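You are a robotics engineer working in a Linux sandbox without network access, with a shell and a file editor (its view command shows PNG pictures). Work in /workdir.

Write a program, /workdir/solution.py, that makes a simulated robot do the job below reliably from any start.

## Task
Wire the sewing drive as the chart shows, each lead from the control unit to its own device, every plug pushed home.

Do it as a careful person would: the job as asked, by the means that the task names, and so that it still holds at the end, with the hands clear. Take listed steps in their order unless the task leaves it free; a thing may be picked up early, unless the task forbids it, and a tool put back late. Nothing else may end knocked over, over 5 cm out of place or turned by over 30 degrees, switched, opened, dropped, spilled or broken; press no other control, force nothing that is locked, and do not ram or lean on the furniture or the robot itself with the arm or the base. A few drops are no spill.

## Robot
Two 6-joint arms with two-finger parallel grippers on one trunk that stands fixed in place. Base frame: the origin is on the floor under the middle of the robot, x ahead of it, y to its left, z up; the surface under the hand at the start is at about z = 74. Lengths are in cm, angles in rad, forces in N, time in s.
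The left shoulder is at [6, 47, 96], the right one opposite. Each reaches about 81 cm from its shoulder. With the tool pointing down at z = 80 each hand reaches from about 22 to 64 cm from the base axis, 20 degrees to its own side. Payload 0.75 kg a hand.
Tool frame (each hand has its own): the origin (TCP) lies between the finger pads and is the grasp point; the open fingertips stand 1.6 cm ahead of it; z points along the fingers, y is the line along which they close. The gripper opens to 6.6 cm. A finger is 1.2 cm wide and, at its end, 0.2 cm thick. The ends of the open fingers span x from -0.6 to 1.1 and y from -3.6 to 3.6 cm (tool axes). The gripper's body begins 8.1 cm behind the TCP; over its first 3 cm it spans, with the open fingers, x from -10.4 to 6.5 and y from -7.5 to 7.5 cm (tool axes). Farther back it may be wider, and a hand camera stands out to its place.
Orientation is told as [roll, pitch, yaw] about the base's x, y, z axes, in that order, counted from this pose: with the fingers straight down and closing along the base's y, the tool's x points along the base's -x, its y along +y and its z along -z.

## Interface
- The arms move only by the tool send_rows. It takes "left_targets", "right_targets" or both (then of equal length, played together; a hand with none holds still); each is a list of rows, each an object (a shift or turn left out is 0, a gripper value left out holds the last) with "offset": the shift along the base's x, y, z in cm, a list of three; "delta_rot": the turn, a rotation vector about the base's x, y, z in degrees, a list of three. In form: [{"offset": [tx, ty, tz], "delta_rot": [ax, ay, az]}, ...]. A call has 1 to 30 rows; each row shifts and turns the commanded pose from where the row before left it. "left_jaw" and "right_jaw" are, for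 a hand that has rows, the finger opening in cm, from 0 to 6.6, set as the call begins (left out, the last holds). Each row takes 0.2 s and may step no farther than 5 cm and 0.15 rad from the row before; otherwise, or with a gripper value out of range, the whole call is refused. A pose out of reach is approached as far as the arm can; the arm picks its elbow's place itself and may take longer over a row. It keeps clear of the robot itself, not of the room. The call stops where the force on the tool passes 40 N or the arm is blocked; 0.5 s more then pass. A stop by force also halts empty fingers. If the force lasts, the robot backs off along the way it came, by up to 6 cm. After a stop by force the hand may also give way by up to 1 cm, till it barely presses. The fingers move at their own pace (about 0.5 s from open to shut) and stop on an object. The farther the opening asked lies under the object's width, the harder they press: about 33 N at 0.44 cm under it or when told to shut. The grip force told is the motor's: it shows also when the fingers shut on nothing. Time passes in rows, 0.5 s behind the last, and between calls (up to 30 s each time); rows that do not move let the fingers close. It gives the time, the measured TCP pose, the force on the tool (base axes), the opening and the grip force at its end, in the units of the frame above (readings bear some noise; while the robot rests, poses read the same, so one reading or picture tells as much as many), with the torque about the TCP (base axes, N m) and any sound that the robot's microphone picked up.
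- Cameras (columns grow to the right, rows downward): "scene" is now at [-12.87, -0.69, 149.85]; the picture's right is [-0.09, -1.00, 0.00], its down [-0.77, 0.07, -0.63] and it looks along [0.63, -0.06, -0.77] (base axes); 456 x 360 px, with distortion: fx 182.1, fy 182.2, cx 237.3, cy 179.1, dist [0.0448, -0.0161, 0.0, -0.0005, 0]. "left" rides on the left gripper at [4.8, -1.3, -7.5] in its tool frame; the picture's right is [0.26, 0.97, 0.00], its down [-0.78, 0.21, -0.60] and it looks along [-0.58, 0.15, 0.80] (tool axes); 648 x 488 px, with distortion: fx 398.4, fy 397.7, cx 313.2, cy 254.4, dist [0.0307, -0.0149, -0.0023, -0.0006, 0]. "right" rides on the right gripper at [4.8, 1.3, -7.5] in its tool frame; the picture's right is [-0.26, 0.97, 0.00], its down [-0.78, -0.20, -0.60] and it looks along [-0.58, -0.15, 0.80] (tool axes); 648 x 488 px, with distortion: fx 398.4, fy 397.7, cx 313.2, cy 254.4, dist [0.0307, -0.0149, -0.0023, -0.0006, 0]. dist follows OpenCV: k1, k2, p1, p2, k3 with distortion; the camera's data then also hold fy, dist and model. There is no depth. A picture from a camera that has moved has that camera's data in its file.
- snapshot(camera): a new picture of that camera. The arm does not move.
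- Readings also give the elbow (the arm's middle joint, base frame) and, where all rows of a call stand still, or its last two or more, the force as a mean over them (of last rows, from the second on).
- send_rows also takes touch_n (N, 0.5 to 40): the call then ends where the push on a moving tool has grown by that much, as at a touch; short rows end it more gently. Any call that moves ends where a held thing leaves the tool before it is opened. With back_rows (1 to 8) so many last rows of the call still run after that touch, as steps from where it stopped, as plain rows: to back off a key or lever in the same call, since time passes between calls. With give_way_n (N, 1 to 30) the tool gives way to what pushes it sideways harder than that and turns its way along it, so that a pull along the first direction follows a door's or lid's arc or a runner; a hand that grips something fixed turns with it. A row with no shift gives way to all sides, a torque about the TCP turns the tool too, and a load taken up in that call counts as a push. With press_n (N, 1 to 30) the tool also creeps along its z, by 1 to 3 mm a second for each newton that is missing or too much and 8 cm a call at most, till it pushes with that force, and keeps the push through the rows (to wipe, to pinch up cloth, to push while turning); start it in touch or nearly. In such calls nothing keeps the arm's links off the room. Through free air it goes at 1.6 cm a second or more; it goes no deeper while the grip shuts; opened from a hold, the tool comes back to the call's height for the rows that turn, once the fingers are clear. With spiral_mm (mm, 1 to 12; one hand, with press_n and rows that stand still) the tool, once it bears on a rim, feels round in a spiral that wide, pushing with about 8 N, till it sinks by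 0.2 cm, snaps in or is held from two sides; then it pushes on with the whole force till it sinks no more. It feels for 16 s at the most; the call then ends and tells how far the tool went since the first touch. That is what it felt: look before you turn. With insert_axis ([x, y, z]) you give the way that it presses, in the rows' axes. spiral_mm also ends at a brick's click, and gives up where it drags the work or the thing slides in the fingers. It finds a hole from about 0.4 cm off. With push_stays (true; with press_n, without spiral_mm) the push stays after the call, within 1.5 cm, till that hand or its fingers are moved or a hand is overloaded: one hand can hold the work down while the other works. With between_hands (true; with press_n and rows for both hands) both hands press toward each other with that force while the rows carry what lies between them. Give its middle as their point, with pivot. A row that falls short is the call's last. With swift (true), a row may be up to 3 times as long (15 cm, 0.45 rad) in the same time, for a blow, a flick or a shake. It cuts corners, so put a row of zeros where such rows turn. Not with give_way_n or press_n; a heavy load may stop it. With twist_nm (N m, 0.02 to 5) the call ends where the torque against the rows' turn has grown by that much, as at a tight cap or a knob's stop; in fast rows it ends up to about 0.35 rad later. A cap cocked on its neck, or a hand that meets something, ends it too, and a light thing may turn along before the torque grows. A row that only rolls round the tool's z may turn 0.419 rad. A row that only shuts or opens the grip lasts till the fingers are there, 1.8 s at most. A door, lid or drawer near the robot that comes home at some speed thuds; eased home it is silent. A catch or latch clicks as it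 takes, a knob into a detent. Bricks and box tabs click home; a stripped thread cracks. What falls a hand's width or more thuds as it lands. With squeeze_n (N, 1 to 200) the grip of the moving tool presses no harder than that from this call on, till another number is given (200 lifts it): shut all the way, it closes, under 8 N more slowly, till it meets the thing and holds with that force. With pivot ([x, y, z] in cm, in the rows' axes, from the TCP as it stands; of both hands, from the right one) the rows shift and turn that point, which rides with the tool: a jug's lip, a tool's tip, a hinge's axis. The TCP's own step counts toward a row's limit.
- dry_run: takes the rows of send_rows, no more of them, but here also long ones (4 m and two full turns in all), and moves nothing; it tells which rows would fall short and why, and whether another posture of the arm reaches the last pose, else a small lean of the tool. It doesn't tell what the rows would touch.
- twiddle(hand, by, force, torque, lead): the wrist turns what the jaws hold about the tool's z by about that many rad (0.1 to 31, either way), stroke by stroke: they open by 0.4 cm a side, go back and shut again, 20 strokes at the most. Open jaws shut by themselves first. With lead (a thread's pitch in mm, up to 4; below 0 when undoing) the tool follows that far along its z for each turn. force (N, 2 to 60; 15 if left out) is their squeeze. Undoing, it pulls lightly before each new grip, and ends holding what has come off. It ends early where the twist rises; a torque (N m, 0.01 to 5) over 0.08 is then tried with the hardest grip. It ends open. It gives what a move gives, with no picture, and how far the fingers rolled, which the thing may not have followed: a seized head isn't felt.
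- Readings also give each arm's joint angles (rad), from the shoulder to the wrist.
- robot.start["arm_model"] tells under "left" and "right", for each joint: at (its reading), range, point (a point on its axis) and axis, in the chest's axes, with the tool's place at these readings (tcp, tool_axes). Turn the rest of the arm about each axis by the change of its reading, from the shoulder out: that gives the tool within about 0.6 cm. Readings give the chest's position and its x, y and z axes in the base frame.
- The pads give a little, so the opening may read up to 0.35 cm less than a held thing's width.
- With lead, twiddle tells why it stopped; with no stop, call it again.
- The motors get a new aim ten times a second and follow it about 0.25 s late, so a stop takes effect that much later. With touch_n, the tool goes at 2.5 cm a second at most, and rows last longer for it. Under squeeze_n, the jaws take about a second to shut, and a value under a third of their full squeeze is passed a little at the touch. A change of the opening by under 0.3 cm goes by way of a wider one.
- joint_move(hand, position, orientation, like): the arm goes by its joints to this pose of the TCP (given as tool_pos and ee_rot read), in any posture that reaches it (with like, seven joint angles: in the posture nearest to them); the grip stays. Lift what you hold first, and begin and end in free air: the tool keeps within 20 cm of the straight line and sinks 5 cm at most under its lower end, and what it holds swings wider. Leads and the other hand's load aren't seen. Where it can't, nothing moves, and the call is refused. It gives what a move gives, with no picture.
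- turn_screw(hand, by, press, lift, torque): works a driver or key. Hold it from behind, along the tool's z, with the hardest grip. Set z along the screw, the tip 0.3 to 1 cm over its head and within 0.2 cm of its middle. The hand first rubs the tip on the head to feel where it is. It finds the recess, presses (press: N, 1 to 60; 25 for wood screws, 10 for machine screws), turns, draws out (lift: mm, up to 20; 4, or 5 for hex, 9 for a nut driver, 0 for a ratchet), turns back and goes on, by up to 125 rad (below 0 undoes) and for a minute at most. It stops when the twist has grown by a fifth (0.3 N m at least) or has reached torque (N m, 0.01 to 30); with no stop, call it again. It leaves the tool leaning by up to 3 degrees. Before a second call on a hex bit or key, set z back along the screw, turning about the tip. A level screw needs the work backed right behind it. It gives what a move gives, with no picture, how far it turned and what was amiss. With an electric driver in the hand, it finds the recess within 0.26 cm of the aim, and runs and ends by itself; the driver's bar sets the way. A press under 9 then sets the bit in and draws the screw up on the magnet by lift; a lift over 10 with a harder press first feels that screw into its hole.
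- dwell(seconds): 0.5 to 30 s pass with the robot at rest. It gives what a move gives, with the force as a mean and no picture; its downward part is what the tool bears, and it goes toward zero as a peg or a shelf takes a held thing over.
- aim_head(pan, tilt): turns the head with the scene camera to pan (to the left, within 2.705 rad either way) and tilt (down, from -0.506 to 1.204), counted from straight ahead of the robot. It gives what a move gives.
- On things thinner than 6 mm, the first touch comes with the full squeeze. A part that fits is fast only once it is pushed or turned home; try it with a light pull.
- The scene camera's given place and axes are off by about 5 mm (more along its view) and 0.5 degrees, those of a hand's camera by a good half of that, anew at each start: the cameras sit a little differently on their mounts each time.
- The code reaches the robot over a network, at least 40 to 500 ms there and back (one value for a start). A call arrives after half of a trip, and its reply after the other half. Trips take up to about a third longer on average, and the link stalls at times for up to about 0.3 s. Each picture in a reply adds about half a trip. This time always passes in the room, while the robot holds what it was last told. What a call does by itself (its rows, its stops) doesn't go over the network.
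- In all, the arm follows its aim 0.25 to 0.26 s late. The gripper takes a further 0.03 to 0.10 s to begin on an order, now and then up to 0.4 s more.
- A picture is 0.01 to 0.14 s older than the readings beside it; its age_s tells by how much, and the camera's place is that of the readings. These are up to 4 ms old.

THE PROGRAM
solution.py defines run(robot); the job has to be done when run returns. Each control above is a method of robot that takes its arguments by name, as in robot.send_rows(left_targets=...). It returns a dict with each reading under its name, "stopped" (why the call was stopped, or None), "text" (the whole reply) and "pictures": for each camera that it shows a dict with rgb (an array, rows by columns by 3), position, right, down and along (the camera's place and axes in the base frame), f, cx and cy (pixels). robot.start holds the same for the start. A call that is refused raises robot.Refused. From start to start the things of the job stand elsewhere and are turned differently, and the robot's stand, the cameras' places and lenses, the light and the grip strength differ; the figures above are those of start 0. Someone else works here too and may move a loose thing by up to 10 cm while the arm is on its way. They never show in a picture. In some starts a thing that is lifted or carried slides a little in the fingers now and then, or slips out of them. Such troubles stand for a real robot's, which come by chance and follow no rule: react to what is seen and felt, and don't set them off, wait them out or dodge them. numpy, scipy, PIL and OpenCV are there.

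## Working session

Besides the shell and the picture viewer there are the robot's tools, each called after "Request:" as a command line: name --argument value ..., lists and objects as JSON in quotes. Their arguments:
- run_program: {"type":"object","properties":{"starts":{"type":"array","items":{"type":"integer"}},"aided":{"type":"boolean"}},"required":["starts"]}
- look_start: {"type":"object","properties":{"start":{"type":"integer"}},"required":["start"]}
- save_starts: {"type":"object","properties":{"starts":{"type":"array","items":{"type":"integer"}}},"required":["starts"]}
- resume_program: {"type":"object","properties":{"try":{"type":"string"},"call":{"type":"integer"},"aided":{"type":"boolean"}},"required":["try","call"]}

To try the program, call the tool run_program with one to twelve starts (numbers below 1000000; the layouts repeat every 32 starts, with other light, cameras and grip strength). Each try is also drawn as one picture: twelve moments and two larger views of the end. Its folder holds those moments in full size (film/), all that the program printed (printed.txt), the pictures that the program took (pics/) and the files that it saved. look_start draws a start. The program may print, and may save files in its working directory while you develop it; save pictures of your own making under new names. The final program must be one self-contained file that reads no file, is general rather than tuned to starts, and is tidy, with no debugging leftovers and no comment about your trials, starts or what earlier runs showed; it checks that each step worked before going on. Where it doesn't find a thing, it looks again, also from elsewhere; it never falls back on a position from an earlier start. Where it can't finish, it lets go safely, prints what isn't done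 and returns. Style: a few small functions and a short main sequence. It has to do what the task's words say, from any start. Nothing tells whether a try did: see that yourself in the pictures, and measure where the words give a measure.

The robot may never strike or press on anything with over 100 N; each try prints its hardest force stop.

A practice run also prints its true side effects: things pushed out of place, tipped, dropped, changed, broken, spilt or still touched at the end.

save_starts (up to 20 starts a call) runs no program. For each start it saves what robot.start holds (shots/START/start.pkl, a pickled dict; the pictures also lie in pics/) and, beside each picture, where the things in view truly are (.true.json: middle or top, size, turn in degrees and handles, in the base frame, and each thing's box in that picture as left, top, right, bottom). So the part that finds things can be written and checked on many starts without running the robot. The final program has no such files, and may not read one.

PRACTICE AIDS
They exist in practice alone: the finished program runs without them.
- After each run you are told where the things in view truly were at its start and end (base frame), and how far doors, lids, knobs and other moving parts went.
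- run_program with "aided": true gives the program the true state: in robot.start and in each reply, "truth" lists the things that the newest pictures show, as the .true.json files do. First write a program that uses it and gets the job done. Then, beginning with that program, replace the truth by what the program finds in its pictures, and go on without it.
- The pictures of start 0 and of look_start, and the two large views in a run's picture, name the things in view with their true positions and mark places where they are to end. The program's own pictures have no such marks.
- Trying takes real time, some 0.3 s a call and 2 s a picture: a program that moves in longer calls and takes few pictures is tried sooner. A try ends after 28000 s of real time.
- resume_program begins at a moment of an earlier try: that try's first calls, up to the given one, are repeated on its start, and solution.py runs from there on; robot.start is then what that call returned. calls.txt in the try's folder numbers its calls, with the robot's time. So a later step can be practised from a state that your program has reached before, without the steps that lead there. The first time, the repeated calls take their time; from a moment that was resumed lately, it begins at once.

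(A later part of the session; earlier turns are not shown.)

View /workdir/runs/032_start130/film.png

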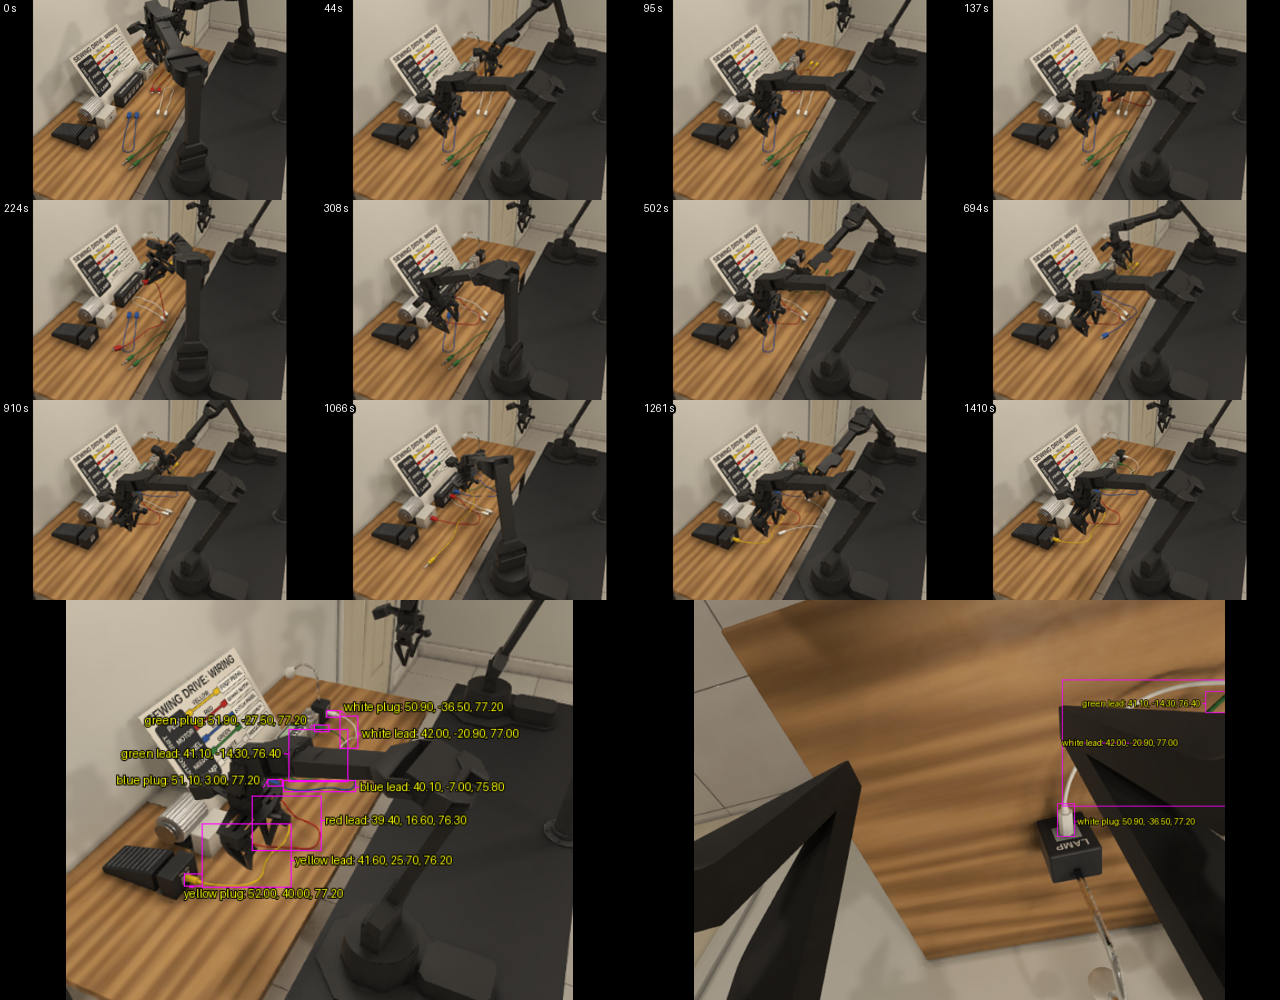

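```bash
cd /workdir && cat src/g_work.py
```

```text
# ---------------------------------------------------------------- getting about and looking

# Poses for first looks at the drive, for the left arm: x, y, z and yaw, pitch, roll in degrees.
FIRST_LOOKS = [(-23, 12, 17, -28, 8, 0), (-25, 10, 21, -15, 20, 0), (-13, 13, 9, -25, 20, 0),
               (-16, 17, 14, 40, 10, 10), (-10, 30, 9, 0, 5, -10), (-16, 38, 16, -55, 0, 0)]
CHART_LOOKS = [(-20, 6, 22, -15, 35, 0), (-16, 14, 26, -35, 45, 0), (-24, 0, 28, 0, 40, 0)]
SLACK = 0.28   # a plug that looks farther out of its socket than this has not latched


class Workplace:
    def __init__(self, robot):
        self.arms = [Arm(robot, name) for name in ("left", "right")]
        self.leads, self.parked = {}, set()
        self.table = Table(self.leads)
        self.planner = Planner(self.arms, self.table)
        self.chart_votes = np.zeros((len(CIRCUITS), len(COLOURS)))
        self.ajar = None   # a plug that sticks in its socket but is not home, and that socket
        self.doubted = []   # the sockets that have failed a closing check

    def travel(self, arm, goal, opening=None, load=NO_LOAD):
        """Takes the hand to goal, with the other hand out of the way."""
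        for other in self.arms:
            if other is not arm:
                self.park(other)
        self.parked.discard(arm)
        self.route(arm, goal, opening, load)

    def route(self, arm, goal, opening=None, load=NO_LOAD):
        """Goes up, across and down, by the first route that is clear."""
        start, routes = arm.tool(), []
        stride, heights = (2.0, (11, 14, 19)) if len(load) else (4.0, (13, 10, 17, 8))
        width = arm.opening if opening is None else opening
        floor = min(0.8, *[clearance(T, width, self.leads, load) for T in (start, goal)]) - 0.15
        for back, righting, height in product((0, 5, 10), (0, 0.6), heights):
            up, over = [nudged(T, np.r_[max(0, height - T[2, 3]) * Z, righting * np.cross(Z, T[:3, 2])])
                        for T in (start, goal)]
            away, back_in = [shifted(T, -min(back, max(0, T[0, 3] + 22)) * X) for T in (up, over)]
            stops = [start, up, away, back_in, over, goal]
            path = [T for leg in zip(stops, stops[1:], (2, stride, stride, stride, 1.5)) for T in arm.swing(*leg)]
            path = [T for T, before in zip(path, [start] + path) if np.abs(gap(T, before)).max() > 1e-3] or [goal]
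            harm = max(floor - min(clearance(T, width, self.leads, load) for T in path), 0)
            routes.append((harm + np.maximum(-0.1 - arm.room(np.array(path)), 0).sum(), path))
            if routes[-1][0] == 0:
                break
        note('      route', len(routes), min(r[0] for r in routes)) if len(routes) > 17 else None
        arm.follow(min(routes, key=lambda r: r[0])[1], opening=opening)

    def park(self, arm):
        if arm not in self.parked:
            self.route(arm, tool_pose((-22, arm.base()[1, 3] + 44 * arm.side, 22)))
            self.parked.add(arm)

    def look_at_drive(self, arm, x, y, z, yaw, pitch, roll):
        goal = tool_pose((x, y * arm.side, z), *np.radians([yaw * arm.side, pitch, roll * arm.side]))
        if not arm.sightings:
            goal[:3, 3] = min(x, -22), goal[1, 3], max(z, 17)
        while arm.room(goal) < 0.1 and abs(goal[1, 3]) < 45:
            goal = shifted(goal, (-0.5, 2 * arm.side, 0))
        self.travel(arm, goal)
        view = arm.look()
        if arm.sightings and view.shares and not self.chart_is_read():
            self.read_chart(view)

    def get_bearings(self, arm):
        """Calibrates an arm on the drive, and reads the chart on the way."""
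        for look in FIRST_LOOKS * 2:
            if len(arm.sightings) < len(FIRST_LOOKS):
                self.look_at_drive(arm, *look)
        if len(arm.sightings) < 3:
            raise Trouble(f"the {arm.name} camera does not find the drive")

    def read_chart(self, view):
        """Finds the chart, which stands loose, and counts the colours that its rows show."""
        sighting = locate_camera(CHART_EDGES, view, np.diag([3.1, 4, 0.3, 0.02, 0.02, 0.04]) ** 2)
        note('chart at', sighting and gap(sighting[0], view.camera) * [1, 1, 1, 57, 57, 57])
        if sighting and abs(sighting[0][2, 3] - view.camera[2, 3]) < 1:
            spots = [[(0, u + du, v + dv) for u, du, dv in product(CHART_PLUGS, (-0.6, 0, 0.6), (-0.3, 0.3))]
                     for v in CHART_ROWS]
            pixels, shown = view.project(apply(CHART, spots), sighting[0])
            self.chart_votes += np.array([(view.sample(view.shares[c], pixels) * shown).sum(1) for c in COLOURS]).T

    def chart_is_read(self):
        return (self.chart_votes[linear_sum_assignment(-self.chart_votes)] > 3).sum() >= len(CIRCUITS) - 1

    def assign_leads(self):
        for arm, look in product(self.arms, CHART_LOOKS):
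            if not self.chart_is_read():
                self.look_at_drive(arm, *look)
        if not self.chart_is_read():
            raise Trouble("the chart cannot be read")
        rows, columns = linear_sum_assignment(-self.chart_votes)
        note('chart', self.chart_votes[rows, columns], [COLOURS[c] for c in columns])
        self.leads.update({COLOURS[c]: Lead(COLOURS[c], CIRCUITS[r]) for r, c in zip(rows, columns)})

    def look_down(self, place, height=18.0, yaw=0.0, rather=None, asides=(0, 4, 8, 14)):
        """A picture of a place from as steeply above as an arm can get; None if neither gets there."""
        def awkwardness(option):
            arm, pitch, aside = option
            return pitch + 0.04 * aside + 0.3 * (arm is not (rather or self.arms[int(place[1] < arm.base()[1, 3])]))

        for arm, pitch, aside in sorted(product(self.arms, np.radians([-22, -12, 0, 12, 22]), asides), key=awkwardness):
            goal = tool_pose((0, 0, height), yaw, pitch)
            camera = goal @ arm.mount()
            ray = camera[:3, 2] - 0.12 * camera[:3, 1]
            looked_at = camera[:3, 3] - ray * camera[2, 3] / ray[2]
            goal = shifted(goal, np.r_[place[:2], 0] - looked_at + aside * arm.side * Y)
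            if arm.room(goal) > 0.03 and clearance(goal, OPEN, self.leads) > 1:
                self.travel(arm, goal, OPEN)
                return arm.look()
        return None

    def look_at_table(self, place, height=18.0, yaw=0.0, rather=None):
        view = self.look_down(place, height, yaw, rather)
        if view:
            self.table.update(view)

    def search(self, leads, near):
        """Looks over the table, from near outward and then from closer, till these leads' plugs are accounted for."""
        middle = self.arms[0].base()[1, 3]
        high = [((-13, middle + y), 21, 0) for y in (-44, -27, -9, 9, 27, 44)]
        low = [((x, y), 13, yaw) for y in np.arange(-48, 49, 12) for x, yaw in ((-6, 0), (-20, 0.6 * np.sign(y)))]
        for stations in (high, low):
            for place, height, yaw in sorted(stations, key=lambda s: np.linalg.norm(np.subtract(s[0], near[:2]))):
                missing = [lead for lead in leads if len(self.table.loose(lead)) < len(lead.empty_sockets())]
                if any(stations is high or self.table.shows_cable(lead, place) for lead in missing):
                    self.look_at_table(place, height, yaw)

    def job_on_table(self):
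        """The next job, for a plug and a spot that have been seen since anything was last moved."""
        searched = False
        for _ in range(10):
            job = self.planner.next_job()
            unseen = [T for T in (job.spot, job.landing)
                      if T is not None and covered(self.table.seen, T, (-2, 2), (0, 2)) < 8]
            if job is NO_JOB:
                if searched:
                    break
                self.table.plugs, searched = [], True
                self.search(self.planner.begun() or self.leads.values(), self.arms[0].tool()[:3, 3])
            elif not self.table.is_fresh(job.grasp.plug):
                plug = job.grasp.plug
                self.look_at_table(plug.pose[:3, 3], rather=job.grasp.arm)
                self.table.forget(plug)
                self.search([self.leads[plug.colour]], plug.pose[:3, 3])
            elif unseen and not searched:
                self.look_at_table(unseen[0][:3, 3], rather=job.grasp.arm)
            else:
                break
        return job

    def choose_job(self):
        """First a plug that is ajar; a lead whose second plug can't be got at is begun afresh."""
        job, self.ajar = self.planner.job_for_ajar(*self.ajar) if self.ajar else NO_JOB, None
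        if job.cost < HOPELESS:
            return job
        job = self.job_on_table()
        for lead in self.planner.begun():
            if job.cost + 3 * lead.setbacks > HOPELESS:
                y = lead.home.pop()
                afresh = self.planner.job_afresh(lead, y)
                if afresh is not NO_JOB:
                    lead.setbacks = 0
                    return afresh
                lead.home.add(y)
        return job

    def inspect(self, lead, y, view, slack):
        """Notes whether a socket's plug is home within this slack, ajar or missing; in doubt it looks again."""
        home, found, outs = home_pose(y), [], []
        for yaw in (None, 0.0, 0.5 * np.sign(y + 0.1), -0.3 * np.sign(y + 0.1)):
            view = view if yaw is None else self.look_down((-1, y), 14, yaw, asides=(0, 4))
            seen = view and plug_in_socket(view, lead, y)
            if seen:
                found.append(seen)
                outs.append(home[0, 3] - seen.pose[0, 3] + max(0, np.linalg.norm(seen.pose[1:3, 0]) - 0.12) * 5)
            if len(found) > 1 or (found and outs[0] < 0.6 * slack):
                break
        if found and np.mean(outs) < slack:
            lead.home.add(y)
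        else:
            lead.home.discard(y)
            self.ajar = (found[-1], y) if found else None
        return view

    def heard_a_pop(self):
        heard = any(arm.popped for arm in self.arms)
        for arm in self.arms:
            arm.popped = False
        return heard

    def all_still_home(self):
        view = None
        for y, lead in sorted((y, lead) for lead in self.leads.values() for y in lead.home):
            view = self.inspect(lead, y, view, SLACK + 0.1 * self.doubted.count(y))
            if y not in lead.home:
                self.doubted.append(y)
                return False
        return True

    def undone(self):
        return [f"the {lead.colour} lead is not in the {lead.place_name(y)}"
                for lead in self.leads.values() for y in lead.empty_sockets()]


# ---------------------------------------------------------------- handling a plug

# Steps in a plug's frame from which a fit of its outline may start.
SLIDES = [(x, 0, z, 0, pitch, 0) for x, z, pitch in [(0, 0, 0), (0.6, 0, 0), (-0.6, 0, 0), (0, -0.5, 0), (0, 0.5, 0),
                                                     (0, 0, 0.3), (0, 0, -0.3), (-1.2, 0, 0), (1.2, 0, 0)]]
SHIFTS = [(*shift, 0, 0, 0) for shift in np.r_[[(0, 0, 0)], 0.6 * np.eye(3), -0.6 * np.eye(3)]]
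# Shifts along y and z with which a socket is tried.
AIMS = [(0, 0), (0, 0), (0, 0.17), (0, -0.17), (0.17, 0), (-0.17, 0)]
LIFT = 11.0   # the height at which the grip is checked before a hoist


class Errand:
    """One job under way. hold is the tool's pose in the frame of the plug between the fingers, width their opening."""

    def __init__(self, place, job):
        self.place, self.job, self.arm = place, job, job.grasp.arm
        self.lead = place.leads[job.grasp.plug.colour]
        self.colour, self.shape = self.lead.colour, self.lead.shape
        self.hold, self.width = job.grasp.hold, 0.0
        _, y, z = job.grasp.plug.pose[:3, 3]
        # The socket in which the plug's tip sticks, if any.
        self.socket = min(self.lead.sockets, key=lambda s: abs(s - y)) if z > SOCKET_Z - 0.7 else None
        self.lifted = self.latched = False
        self.drift = np.zeros(2)   # how far the plug strayed along y and z as the last push began
        self.spots = []   # where plugs were laid down

    def perform(self):
        job = self.job
        lying = self.hover()
        if lying is None:
            return
        self.pick_up(lying)
        if self.socket is None:
            self.draw_out()
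        else:
            self.check_hold()
            if job.landing is None and job.spot is None and self.push_home(home_pose(self.socket)):
                return self.let_go()
            self.pull_out(home_pose(self.socket))
        self.lifted = True
        if job.landing is not None:
            self.hoist()
        if job.socket is None:
            return self.put_down(job.spot)
        if job.relay:
            self.hand_over(*job.relay)
        way = way_into(self.arm, self.lead, job.socket, self.hold, self.place.leads, 0.0)
        self.seat(way[1]) if way else self.put_down()

    def plug(self):
        return self.arm.tool() @ inverse(self.hold)

    def sight_plug(self, view):
        """The plug under the open fingers, seen from close by."""
        plug, shape, slides = self.job.grasp.plug, self.shape, SLIDES[:3]
        seen = fit_plug(view, self.colour, shape, plug.pose, (0.4, 0.4, 0.12, 0.08, 0.05, 0.15), slides)
        if seen.score < 0.75 and self.socket is None:   # its cable may prop it up or hold it on its edge
            rolls, ground = [0] if shape.round else [0, np.pi / 4, -np.pi / 4, np.pi / 2], upright(plug.pose)
            ground[2, 3] = 0.1
            ways = [ground @ pose((axis_height(shape, roll) + abs(tilt)) * Z, turn(tilt * Y)) @ leaning(roll)
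                    for roll, tilt in product(rolls, (0, 0.4, -0.4))]
            fits = [fit_plug(view, self.colour, shape, way, (0.5, 0.45, 0.4, 0.2, 0.2, 0.2), slides) for way in ways]
            fits.append(fit_plug(view, self.colour, shape, plug.pose, (0.6, 0.6, 0.12, 0.08, 0.05, 0.2), SHIFTS))
            note('propped', seen.score, np.array([f.score for f in fits]))
            seen = max(fits + [seen], key=lambda fit: fit.score + 0.1 * (fit is seen))
        note('hover fit', seen.score, gap(seen.pose, plug.pose) * [1, 1, 1, 57, 57, 57], 'roll %d' % np.degrees(roll_of(seen.pose, shape)), truth_gap(seen))
        if seen.score < 0.35:
            raise Trouble(f"the {self.colour} plug is no longer where it was seen")
        return seen

    def hover(self):
        """Brings the fingers over the plug and tells its pose; None if it lies so that a new plan is needed."""
        arm, grasp, shape = self.arm, self.job.grasp, self.shape
        over = upright(grasp.plug.pose) @ leaning(grasp.lean) @ pose((2.8 + abs(grasp.lean)) * Z) @ self.hold
        self.place.travel(arm, over if self.socket is None else shifted(over, -3 * X), grasp.opening)
        if self.socket is not None:
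            arm.go(over, 0.8)
        view = arm.look()
        seen = self.sight_plug(view)
        if self.socket is not None:
            return seen.pose
        seen, planned = right_way_round(view, seen), grasp.plug.pose
        roll = roll_of(seen.pose, shape)
        lying = shifted(seen.pose, max(axis_height(shape, roll) - seen.pose[2, 3], -0.15) * Z)
        turned = lying[:3, 0] @ planned[:3, 0] < 0 or abs(np.sin(roll - roll_of(planned, shape))) > 0.3
        if turned or (abs(tilt_of(lying) - tilt_of(planned)) > 0.18 and grasp.plug.score < SEEN_CLOSELY):
            self.place.table.trust(self.colour, lying)
            note('TROUBLE replan', 'roll %d tilt %d' % (np.degrees(roll), np.degrees(tilt_of(lying))))
            return None
        return lying

    def close_on(self, grasp, frame):
        """Shuts the fingers on the plug that has this frame, and tells the hold that they have on it."""
        arm = grasp.arm
        note('down', gap(arm.tool(), frame @ grasp.hold) * [1, 1, 1, 57, 57, 57])
        arm.grip(0)
        note('width', arm.opening)
        excess = arm.opening - grasp.opening + 2 * FINGER_GAP
        if not -0.4 < excess < (0.15 if self.shape.round or grasp.edgewise else -0.03):
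            raise Trouble(f"the fingers did not close squarely on the {self.colour} plug alone")
        self.width = arm.opening
        reached = inverse(frame) @ arm.tool()
        return nudged(reached, -gap(reached, grasp.hold) * [0, 1, 0, 1, 0, 1])

    def pick_up(self, lying):
        frame = upright(lying) @ leaning(self.job.grasp.lean)
        goal = frame @ self.hold
        self.arm.go(shifted(goal, 1.3 * frame[:3, 2]))
        self.arm.glide(shifted(goal, 1.3 * frame[:3, 2]), goal, 0.45)
        self.hold = true_hold(self.close_on(self.job.grasp, frame), lying)

    def draw_out(self):
        """Slides the plug back from under a cable that crosses it."""
        arm, length = self.arm, BODY_END + self.shape.tip - self.job.grasp.along + 2.5
        for distance in (length, length - 2) if self.job.grasp.crossed else ():
            goal = shifted(arm.tool(), 0.4 * Z - distance * self.plug()[:3, 0])
            if arm.room(goal) > -0.02 and clearance(goal, arm.opening, self.place.leads) > 0.2:
                return arm.go(goal, 0.8)

    def check_hold(self):
        """Sees how the plug sits between the fingers now."""
        view, expected = self.arm.look(), self.plug()
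        seen = fit_plug(view, self.colour, self.shape, expected, (0.15, 0.06, 0.1, 0.02, 0.05, 0.02))
        if seen.score < 0.7 or apart(seen.pose, expected) > 0.25:
            slid = fit_plug(view, self.colour, self.shape, expected, (0.8, 0.06, 0.6, 0.02, 0.3, 0.02), SLIDES)
            seen = slid if slid.score > max(seen.score + 0.05, 0.55) else seen
        note('hold fit', view.located, seen.score, gap(inverse(expected) @ seen.pose, np.eye(4)) * [1, 1, 1, 57, 57, 57], truth_gap(seen), self.arm.opening)
        if seen.score < 0.3:
            raise Trouble(f"the {self.colour} plug is not seen between the fingers as it should be")
        self.hold = inverse(seen.pose) @ self.arm.tool()

    def check_grip(self):
        if not self.arm.holds() or self.arm.opening < 0.5 * self.width:
            raise Trouble(f"the {self.colour} plug has slipped out of the fingers")

    def carry(self, tool):
        self.place.travel(self.arm, tool, load=apply(inverse(self.hold), np.concatenate(whole(self.shape))))
        self.check_grip()

    def hoist(self):
        """Lifts the whole lead out from among the others and lays its other plug down on top of them."""
        arm, spot, here = self.arm, self.job.landing, self.plug()[:3, 3]
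        here[0] = np.clip(here[0], -17, -11)
        for start in np.linspace(here, spot[:3, 3], 6):
            way = way_to_hoist(arm, self.shape, self.hold, self.job.grasp.edgewise, start, spot)
            if arm.room(way).min() > 0.05:
                break
        self.place.table.lose(self.lead)
        note('hoist', [brief(T) + ' pitch %d' % np.degrees(np.arccos(-T[2, 2])) for T in way], arm.room(way))
        self.carry(shifted(arm.tool(), (LIFT - arm.tool()[2, 3]) * Z))
        self.carry(way[0])
        note(peek('up', self))
        for tool in way[1:]:
            arm.ease(tool)
            self.check_grip()
        note(peek('on', self))
        self.place.table.plugs.append(Plug(self.colour, spot, 0.0))
        self.lead.landings.append(spot)
        self.spots.append(spot)

    def reach_for(self, grasp, meeting):
        """Brings the other hand's fingers round the held plug, led by its own camera; tells the plug's pose."""
        taker, frame = grasp.arm, meeting
        holder = giving_pose(np.eye(4), taker, self.hold), self.arm.opening
        self.place.parked.discard(taker)
        self.place.route(taker, drawn_back(frame @ grasp.hold, 9), grasp.opening)
        frame = self.arm.tool() @ inverse(holder[0])
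        for back, spread, tries in ((4.5, (0.7, 0.7, 0.7, 0.05, 0.04, 0.14), SHIFTS),
                                    (2.6, (0.3, 0.3, 0.3, 0.05, 0.04, 0.06), SHIFTS[:1])):
            taker.go(drawn_back(frame @ grasp.hold, back), 1.0)
            view = taker.look()
            seen = fit_plug(view, self.colour, self.shape, frame, spread, tries, [holder])
            note('relay fit', view.located, seen.score, gap(inverse(frame) @ seen.pose, np.eye(4)) * [1, 1, 1, 57, 57, 57], truth_gap(seen))
            if seen.score < 0.4:
                raise Trouble(f"the {taker.name} camera does not find the {self.colour} plug in the other hand")
            frame = seen.pose
        taker.glide(drawn_back(frame @ grasp.hold, back), frame @ grasp.hold, 0.45)
        return frame

    def hand_over(self, grasp, meeting):
        """Passes a plug that is held edgewise to the other hand; the hand that ends up empty draws back."""
        self.carry(giving_pose(meeting, grasp.arm, self.hold))
        empty = grasp.arm
        try:
            self.hold = self.close_on(grasp, self.reach_for(grasp, meeting))
            note(peek('both', self))
            empty, self.arm, self.job = self.arm, grasp.arm, self.job._replace(grasp=grasp)
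        finally:
            self.release(empty)
            empty.go(drawn_back(empty.tool(), 9), 1.0)
        self.check_grip()

    @staticmethod
    def release(arm):
        """Opens the fingers just enough."""
        opening = min(OPEN, max(arm.opening, 1.3) + 1.0)
        for _ in range(3):
            arm.grip(opening)
            if arm.opening > opening - 0.25:
                break

    def let_go(self):
        self.release(self.arm)
        self.arm.go(shifted(drawn_back(self.arm.tool(), 3), 1.5 * Z), 1.0)

    def put_down(self, spot=None):
        spot = self.place.planner.refuge(self.job.grasp, self.plug()) if spot is None else spot
        note('put down', brief(spot))
        goal = way_down(spot, self.job.grasp)
        if apart(spot, self.plug()) > 2:
            self.carry(shifted(goal, 1.5 * Z))
        else:
            self.arm.go(shifted(self.arm.tool(), 0.6 * Z))
        self.arm.go(goal, 0.8)
        self.let_go()
        self.spots.append(spot)

    def seat(self, roll):
        """Brings the plug to its socket and pushes it home."""
        def before(distance):
            return shifted(home, -(self.shape.tip + distance) * X) @ self.hold

        arm, y = self.arm, self.job.socket
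        home = home_pose(y, roll)
        self.carry(shifted(before(4.5), 3 * Z))
        self.check_hold()
        for aim in AIMS:
            if not way_into(arm, self.lead, y, self.hold, self.place.leads, 0.0, [roll]):
                raise Trouble(f"the {self.colour} plug sits too awkwardly in the fingers")
            home = shifted(home_pose(y, roll), (0, *(aim - 0.7 * self.drift)))
            arm.go(before(4.2))
            arm.go(before(2.2), 0.7)
            self.check_hold()
            arm.follow([before(1.7)], learning=0.7)
            arm.glide(before(1.7), before(0.5), 0.3)
            arm.glide(before(0.5), before(0.14), 0.18)
            note('at rim', gap(arm.tool(), before(0.14)) * [1, 1, 1, 57, 57, 57], 'room', arm.room(arm.tool()), arm.force)
            self.socket = y
            if self.push_home(home):
                return self.let_go()
            self.pull_out(home)
        raise Trouble(f"the {self.colour} plug does not go into the {self.lead.place_name(y)}")

    def drive(self, home, way):
        """Pushes the plug in (way 1) or pulls it out (way -1), harder only while it rests.

        True once it has snapped in or stands firm at its full depth. A stop undoes that: the robot then backs off.
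        """
        arm, force, stops, off = self.arm, 2.0, 0, gap(self.plug(), home)
        for step in range(60):
            depth = off[0] + self.shape.tip
            aim = nudged(home, off * np.r_[1, [0.5 * (depth > 0.5)] * 5])
            stopped = arm.push(shifted(aim, way * (0.08 + 0.25 * ramp(force, 6, 2)) * X) @ self.hold, way * force)
            moved, off = way * (self.plug()[0, 3] - aim[0, 3]), gap(self.plug(), home)
            note('  push' if way > 0 else '  pull', force, off * [1, 1, 1, 57, 57, 57], arm.force, stopped and 'stopped', 'snap' in arm.reply['text'])
            astray = np.hypot(*off[1:3])
            firm = force > 13 and moved < 0.05 and -0.15 < off[0] < 0.25 and astray < 0.45
            self.latched = way > 0 and not stopped and ("snap" in arm.reply["text"] or firm)
            self.drift = off[1:3] if way > 0 and step == 0 else self.drift
            force = max(2.0, force + (-3 if stopped else np.clip(2.5 - 25 * moved, -3, 2.5)))
            stops += bool(stopped)
            through = off[0] > 0.6 if way > 0 else off[0] < -self.shape.tip - 0.2
            on_rim = way > 0 and depth < (0.1 if astray < 0.22 else 0.45)
            if self.latched or through or stops > 1 or force > (11 if on_rim else 24) or astray > 0.7:
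                break
        arm.relax()
        return self.latched

    def push_home(self, home):
        """True if the plug is felt to latch, or is seen to be all the way in after the push has failed."""
        if not self.drive(home, 1):
            self.check_hold()
            self.latched = self.plug()[0, 3] - home[0, 3] > -0.12
        return self.latched

    def pull_out(self, home):
        self.drive(home, -1)
        if self.plug()[0, 3] - home[0, 3] > 0.4 - self.shape.tip:
            raise Trouble(f"the {self.colour} plug does not come out of its socket")
        self.arm.go(shifted(home, -(self.shape.tip + 2) * X) @ self.hold, 0.7)
        self.socket, self.arm.popped = None, False

    def give_up(self):
        """Lays down what the hand may still hold, and lifts the hand away."""
        for attempt in range(3):
            self.arm.relax()
            aloft = self.arm.holds() and self.lifted and self.socket is None
            try:
                return self.put_down() if aloft and attempt < 2 else self.let_go()
            except Trouble as trouble:
                print(trouble)


# ---------------------------------------------------------------- the job

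def carry_out(place, job):
    errand, table, plug = Errand(place, job), place.table, job.grasp.plug
    note('JOB', errand.arm.name, plug.colour, 'cost %.1f grasp %.1f' % (job.cost, job.grasp.cost), job.grasp.along, 'pitch %d' % np.degrees(job.grasp.slant), 'back' * job.grasp.backward, 'lean %.1f' % job.grasp.lean, 'edge' * int(job.grasp.edgewise), 'relay %s slant %d' % (brief(job.relay.meeting), np.degrees(job.relay.grasp.slant)) if job.relay else '', 'crossed' * int(job.grasp.crossed), 'from', brief(plug.pose), 'roll %d' % np.degrees(roll_of(plug.pose, errand.shape)) if roll_of(plug.pose, errand.shape) else '', 'spot', job.spot is not None and brief(job.spot), 'landing', job.landing is not None and brief(job.landing), 'to', job.socket)
    table.forget(plug)
    table.disturb()
    try:
        errand.perform()
    except Trouble as trouble:
        print(trouble)
        note('TROUBLE', trouble)
        place.planner.failed.append(job.grasp)
        errand.give_up()
    if errand.lifted:
        table.cables[plug.colour][:] = False
    if errand.socket is not None:
        place.inspect(errand.lead, errand.socket, errand.arm.look(), SLACK + 0.05 if errand.latched else -np.inf)
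    seated = errand.socket in errand.lead.home
    errand.lead.setbacks = 0 if seated else errand.lead.setbacks + (1 if errand.lifted else 0.6)
    place.planner.in_hand = errand.lead if errand.lifted else place.planner.in_hand
    note('HOME', plug.colour, job.socket, peek('done', errand)) if seated else None
    if errand.lead.empty_sockets() and not place.ajar:
        for near in errand.spots[::-1] or [errand.arm.tool()]:
            place.look_at_table(near[:3, 3])
        place.search([errand.lead], near[:3, 3])


def survey(place):
    """Finds the drive, reads the chart and looks for the leads."""
    for arm in place.arms:
        place.get_bearings(arm)
    place.assign_leads()
    place.search(place.leads.values(), place.arms[1].tool()[:3, 3])
    return True


def do_next_job(place):
    """True once there is nothing more that can be done."""
    if (place.heard_a_pop() or not place.undone()) and place.all_still_home() and not place.undone():
        return True
    job = place.choose_job()
    return job is NO_JOB or carry_out(place, job)


def clear_hands(place):
    for arm in place.arms:
        place.park(arm)
    return True


def persist(step, place, times):
    """Repeats a step till it tells that it is through."""
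    for _ in range(times):
        try:
            if step(place):
                return True
        except Trouble as trouble:
            print(trouble)
            note('TROUBLE outside', trouble)
    return False


def run(robot):
    cv2.setNumThreads(1)
    place = Workplace(robot)
    if persist(survey, place, 3):
        persist(do_next_job, place, 70)
    persist(clear_hands, place, 3)
    note(peek('end', None))
    print("\n".join(place.undone()) or ("all plugs are home" if place.leads else "nothing is wired"))
```

```bash
cd /workdir && cat src/d_arm.py
```

```text
# ---------------------------------------------------------------- arms

ALONG_FOREARM = np.array([[0, 0, -1], [0, 1, 0], [1, 0, 0]], float)   # wrist axes in the tool frame
# Expected errors: the six joints' zeros, the arm's base on the bench, the camera on the hand.
ERROR_SIZES = np.array([0.03, 0.01, 0.01, 0.06, 0.04, 0.06] + [3, 8, 0.4, 0.008, 0.008, 0.03]
                       + [0.25, 0.25, 0.45, 0.005, 0.005, 0.005])
JOINT_RANGES = np.array([[-3.0, 0.1, 0.55, -2.9, 0.2, -3.04], [3.0, 2.0, 2.7, 2.9, 2.18, 3.04]])
# How far each joint's command has to swing before a joint that turns back moves again.
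DEAD_BANDS = np.array([0.005, 0.029, 0.013, 0.005, 0.009, 0.005])
JOINT_STIFFNESS = np.array([7000, 17500, 17500, 3500, 5500, 2000])   # N cm / rad
BENCH_GUESS = np.array([50.0, -2.0, 74.0])   # in the robot's frame; only aims the first look
PLATFORM_X, PLATFORM_Z = 17.5, 87.0   # the hand has to stay ahead of or above the robot's own platform
OPEN = 6.6
SHORTFALLS = ("out of reach", "commanded pose is now the measured")


def camera_of(picture):
    axes = np.array([picture["right"], picture["down"], picture["along"]], float).T
    return pose(picture["position"], Rotation.from_matrix(axes).as_matrix())


class Arm:
    """One arm, calibrated against the bench from its own pictures as it works.

    Its joints are: waist, rise of the upper arm, bend of the elbow and the wrist's roll, bend and twist.
    """

    def __init__(self, robot, name):
        self.robot, self.name, self.side = robot, name, 1 if name == "left" else -1
        model = robot.start["arm_model"][name]
        shoulder, elbow, wrist = np.array(model["point"])[[1, 3, 5]]
        self.shoulder = shoulder + robot.start["chest position"]
        links = np.diff([shoulder, elbow, wrist, model["tcp"]], axis=0)
        self.upper, self.fore, self.hand = np.linalg.norm(links, axis=1)
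        self.popped = False   # whether a plug was heard to come out of its socket
        self.read(robot.start)
        self.command = self.forward(self.q)
        self.plain_mount = inverse(self.command) @ camera_of(robot.start["pictures"][name])
        self.bench_guess = BENCH_GUESS.copy()
        self.errors, self.spread = np.zeros(18), np.diag(ERROR_SIZES ** 2)
        self.sightings = []
        self.wanted, self.way, self.lead = self.q, np.zeros(6), np.zeros(6)
        self.wood = None

    def forward(self, q, with_axes=False):
        """The tool's pose in the robot's frame as the robot itself reckons it."""
        waist = turn(q[0] * Z)
        elbow = self.shoulder + self.upper * (waist @ turn(-q[1] * Y))[:, 0]
        forearm = waist @ turn((q[2] - q[1]) * Y)
        wrist = elbow + self.fore * forearm[:, 0]
        rolled = forearm @ turn(q[3] * X)
        hand = rolled @ turn(q[4] * Y) @ turn(q[5] * X)
        T = pose(wrist + self.hand * hand[:, 0], hand @ ALONG_FOREARM.T)
        if not with_axes:
            return T
        return (T, np.array([self.shoulder, self.shoulder, elbow, wrist, wrist, wrist]),
                np.array([Z, -waist[:, 1], waist[:, 1], forearm[:, 0], rolled[:, 1], hand[:, 0]]))

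    def backward(self, T):
        """The joints for a pose in the robot's frame, or for a stack of poses."""
        x, y, z = np.moveaxis(T[..., :3, 3] - self.hand * T[..., :3, 2] - self.shoulder, -1, 0)
        cosine = (x * x + y * y + z * z - self.upper ** 2 - self.fore ** 2) / (2 * self.upper * self.fore)
        waist, bend = np.arctan2(y, x), np.arccos(np.clip(cosine, -1, 1))
        rise = np.arctan2(self.fore * np.sin(bend), self.upper + self.fore * np.cos(bend))
        rise = rise + np.arctan2(z, np.hypot(x, y))
        along = np.stack([np.cos(waist), np.sin(waist), np.tan(rise - bend)], -1) * np.cos(rise - bend)[..., None]
        across = np.stack([-np.sin(waist), np.cos(waist), 0 * waist], -1)
        W = np.stack([along, across, np.cross(along, across)], -2) @ T[..., :3, :3] @ ALONG_FOREARM
        return np.stack([waist, rise, bend, np.arctan2(W[..., 1, 0], -W[..., 2, 0]),
                         np.arccos(np.clip(W[..., 0, 0], -1, 1)), np.arctan2(W[..., 0, 1], W[..., 0, 2])], -1)

    def base(self):
        """The robot's frame in the bench frame, as this arm's pictures have it."""
        return nudged(pose(self.shoulder - self.bench_guess), self.errors[6:12]) @ pose(-self.shoulder)

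    def mount(self):
        return self.plain_mount @ nudged(np.eye(4), self.errors[12:])

    def tool(self, q=None):
        return self.base() @ self.forward((self.q if q is None else q) + self.errors[:6])

    def joints_for(self, T):
        q = self.backward(inverse(self.base()) @ T) - self.errors[:6]
        q[..., 5] = wrap(q[..., 5])
        return q

    def room(self, T):
        """How far, in rad, the joints stay from their limits at this pose; nearness to the platform counts alike."""
        q = self.joints_for(T)
        free = np.minimum(q - JOINT_RANGES[0], JOINT_RANGES[1] - q)
        free[..., 3] = free[..., 3] * np.sin(q[..., 4]) - 0.1   # a nearly straight wrist rolls far for a small turn
        x, _, z = np.moveaxis((inverse(self.base()) @ T)[..., :3, :] @ HAND_CORNERS.T, -2, 0)
        return np.minimum(free.min(-1), 0.15 * np.maximum(x - PLATFORM_X, z - PLATFORM_Z).min(-1))

    def camera_model(self, q):
        """The camera's pose at these joints, and how each of the errors moves it."""
        base = self.base()
        T, points, axes = self.forward(q + self.errors[:6], True)
        camera = base @ T @ self.mount()
        points, axes = apply(base, points), axes @ base[:3, :3].T
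        J = np.zeros((6, 18))
        J[:, :6] = np.c_[np.cross(axes, camera[:3, 3] - points), axes].T
        J[:, 6:12] = np.eye(6)
        J[:3, 9:12] = np.cross(np.eye(3), camera[:3, 3] - points[0]).T
        J[:3, 12:15] = J[3:, 15:] = camera[:3, :3]
        return camera, J

    def calibrate(self):
        """Fits the errors to all sightings of the bench; those near the present posture count most."""
        for round_ in range(4):
            A, b = np.diag(ERROR_SIZES ** -2.0), -self.errors / ERROR_SIZES ** 2
            for q, seen, information in self.sightings:
                camera, J = self.camera_model(q)
                far = min(np.linalg.norm((q - self.q) * [2, 2, 1, 0.5, 0.5, 0.5]), 1.5)
                noise = np.diag([0.015 + 0.04 * far] * 3 + [0.001 + 0.001 * far] * 3) ** 2
                W, miss = np.linalg.solve(np.eye(6) + information @ noise, information), gap(seen, camera)
                if round_ > 1:
                    W = W / (1 + miss @ W @ miss / 12)
                A, b = A + J.T @ W @ J, b + J.T @ W @ miss
            self.errors = self.errors + np.linalg.solve(A, b)
        self.spread = np.linalg.inv(A)

    def read(self, reply):
        axes = Rotation.from_euler("xyz", reply[self.name + "_ee_rot"]).as_matrix() @ DOWN
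        self.q = self.backward(pose(reply[self.name + "_tool_pos"], axes))
        self.opening = reply[self.name + "_width"]
        self.force = np.array(reply[self.name + "_wrist_force"], float)
        self.reply, self.popped = reply, self.popped or "pop" in reply.get("text", "")

    def holds(self):
        return self.opening > 0.2 and self.reply[self.name + "_grip_force"] > 5

    def look(self):
        """Takes a picture; what it shows of the bench improves the calibration."""
        picture = self.robot.snapshot(camera=self.name)["pictures"][self.name]
        self.q = self.backward(camera_of(picture) @ inverse(self.plain_mount))
        camera, J = self.camera_model(self.q)
        view = View(picture, camera, self.mount(), self.opening, 4 if len(self.sightings) > 4 else 10)
        sighting = locate_camera(DRIVE_EDGES, view, J @ self.spread @ J.T)
        if sighting:
            self.sightings.append((self.q, *sighting))
            self.calibrate()
            view.camera = self.camera_model(self.q)[0]
        note(setattr(view, 'located', sighting is not None)) if False else setattr(view, 'located', sighting is not None)
        wood = wood_colour(view)
        self.wood = self.wood if wood is None else wood
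        view.shares = None if self.wood is None else colour_shares(view.rgb, self.wood)
        return view

    def send(self, commands, opening=None):
        """Plays these commanded poses as rows; returns why the robot stopped short, if it did."""
        rows, jaw = [], {} if opening is None else {self.name + "_jaw": float(opening)}
        elbow_step = 0.03 if self.holds() else 0.06
        for T in commands:
            step, bend = gap(T, self.command), abs(self.backward(T)[2] - self.backward(self.command)[2])
            parts = int(max(np.linalg.norm(step[:3]) / 4.9, np.linalg.norm(step[3:]) / 0.145, bend / elbow_step)) + 1
            step = step / parts
            rows += [{"offset": step[:3].tolist(), "delta_rot": np.degrees(step[3:]).tolist()}] * parts
            self.command = T
        for first in range(0, len(rows), 30):
            try:
                self.read(self.robot.send_rows(**{self.name + "_targets": rows[first:first + 30]}, **jaw))
                stopped = self.reply["stopped"] or next((s for s in SHORTFALLS if s in self.reply["text"]), None)
            except self.robot.Refused as refusal:
                stopped = str(refusal)
            if stopped:
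                self.command = self.forward(self.q)
                return stopped
        return None

    def grip(self, opening):
        self.send([self.command] * 3, opening)

    def take_up_friction(self, change):
        """Lets the command lead the joints that this change moves by their friction; tells which those are."""
        moving = np.abs(change) > 0.002
        way = np.where(moving, np.sign(change), self.way)
        self.lead, self.way = self.lead + (way - self.way) * DEAD_BANDS / 2, way
        return moving

    def follow(self, path, learning=1.0, opening=None):
        """Moves the tool through these poses, and learns from what it lags at the end."""
        commands, q = [], self.q if learning == 1 else self.wanted
        for T in path:
            self.wanted = self.joints_for(T)
            q = np.where(self.take_up_friction(self.wanted - q), self.wanted, q)
            aim = self.wanted + self.lead
            aim[4] = min(aim[4], JOINT_RANGES[1, 4] + 0.005)
            commands.append(self.forward(aim))
        stopped = self.send(commands, opening)
        if stopped or apart(self.tool(), path[-1]) > 3.5:
            self.way, self.lead = np.zeros(6), np.zeros(6)
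            if np.linalg.norm(self.force) < 25:
                self.command = self.forward(self.q)
            raise Trouble(f"the {self.name} arm fell short: {stopped or 'something holds it back'}")
        self.lead = self.lead + learning * np.clip(wrap(self.wanted - self.q), -0.03, 0.03)

    def go(self, goal, stride=1.5):
        self.follow(line(self.tool(), goal, stride))

    def ease(self, goal, count=26):
        """Moves along a line, starting and stopping softly, so that a hanging lead does not swing."""
        start, shares = self.tool(), (1 - np.cos(np.linspace(0, np.pi, count + 1)[1:])) / 2
        self.follow([nudged(start, share * gap(goal, start)) for share in shares])

    def glide(self, start, goal, stride):
        """Moves along a line in short steps, making up for the error after each."""
        for T in line(start, goal, stride):
            self.follow([T], learning=0.45)

    def swing(self, start, goal, stride):
        """Poses from start to goal with the joints turning evenly and the height changing evenly."""
        first, last = self.joints_for(start), self.joints_for(goal)
        count = int(max(np.linalg.norm(goal[:3, 3] - start[:3, 3]), 25 * np.abs(last - first).max()) / stride) + 1
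        shares = np.arange(1, count + 1) / count
        poses = [self.tool(first + s * (last - first)) for s in shares]
        return [shifted(T, (s * goal[2, 3] + (1 - s) * start[2, 3] - T[2, 3]) * Z) for s, T in zip(shares, poses)]

    def push(self, goal, force):
        """Aims at goal and bears on along the bench's x with about this force, allowing for each joint's give."""
        q = self.joints_for(goal)
        self.take_up_friction(self.joints_for(shifted(goal, 0.3 * np.sign(force) * X)) - q)
        T, points, axes = self.forward(q, True)
        torques = np.cross(axes, apply(T, (0, 0, 1.3)) - points) @ self.base()[0, :3] * force
        return self.send([self.forward(q + self.lead + torques / JOINT_STIFFNESS)])

    def relax(self):
        self.lead, self.way = self.lead - self.way * DEAD_BANDS / 2, np.zeros(6)
        self.send([self.forward(self.q + self.lead)])
```

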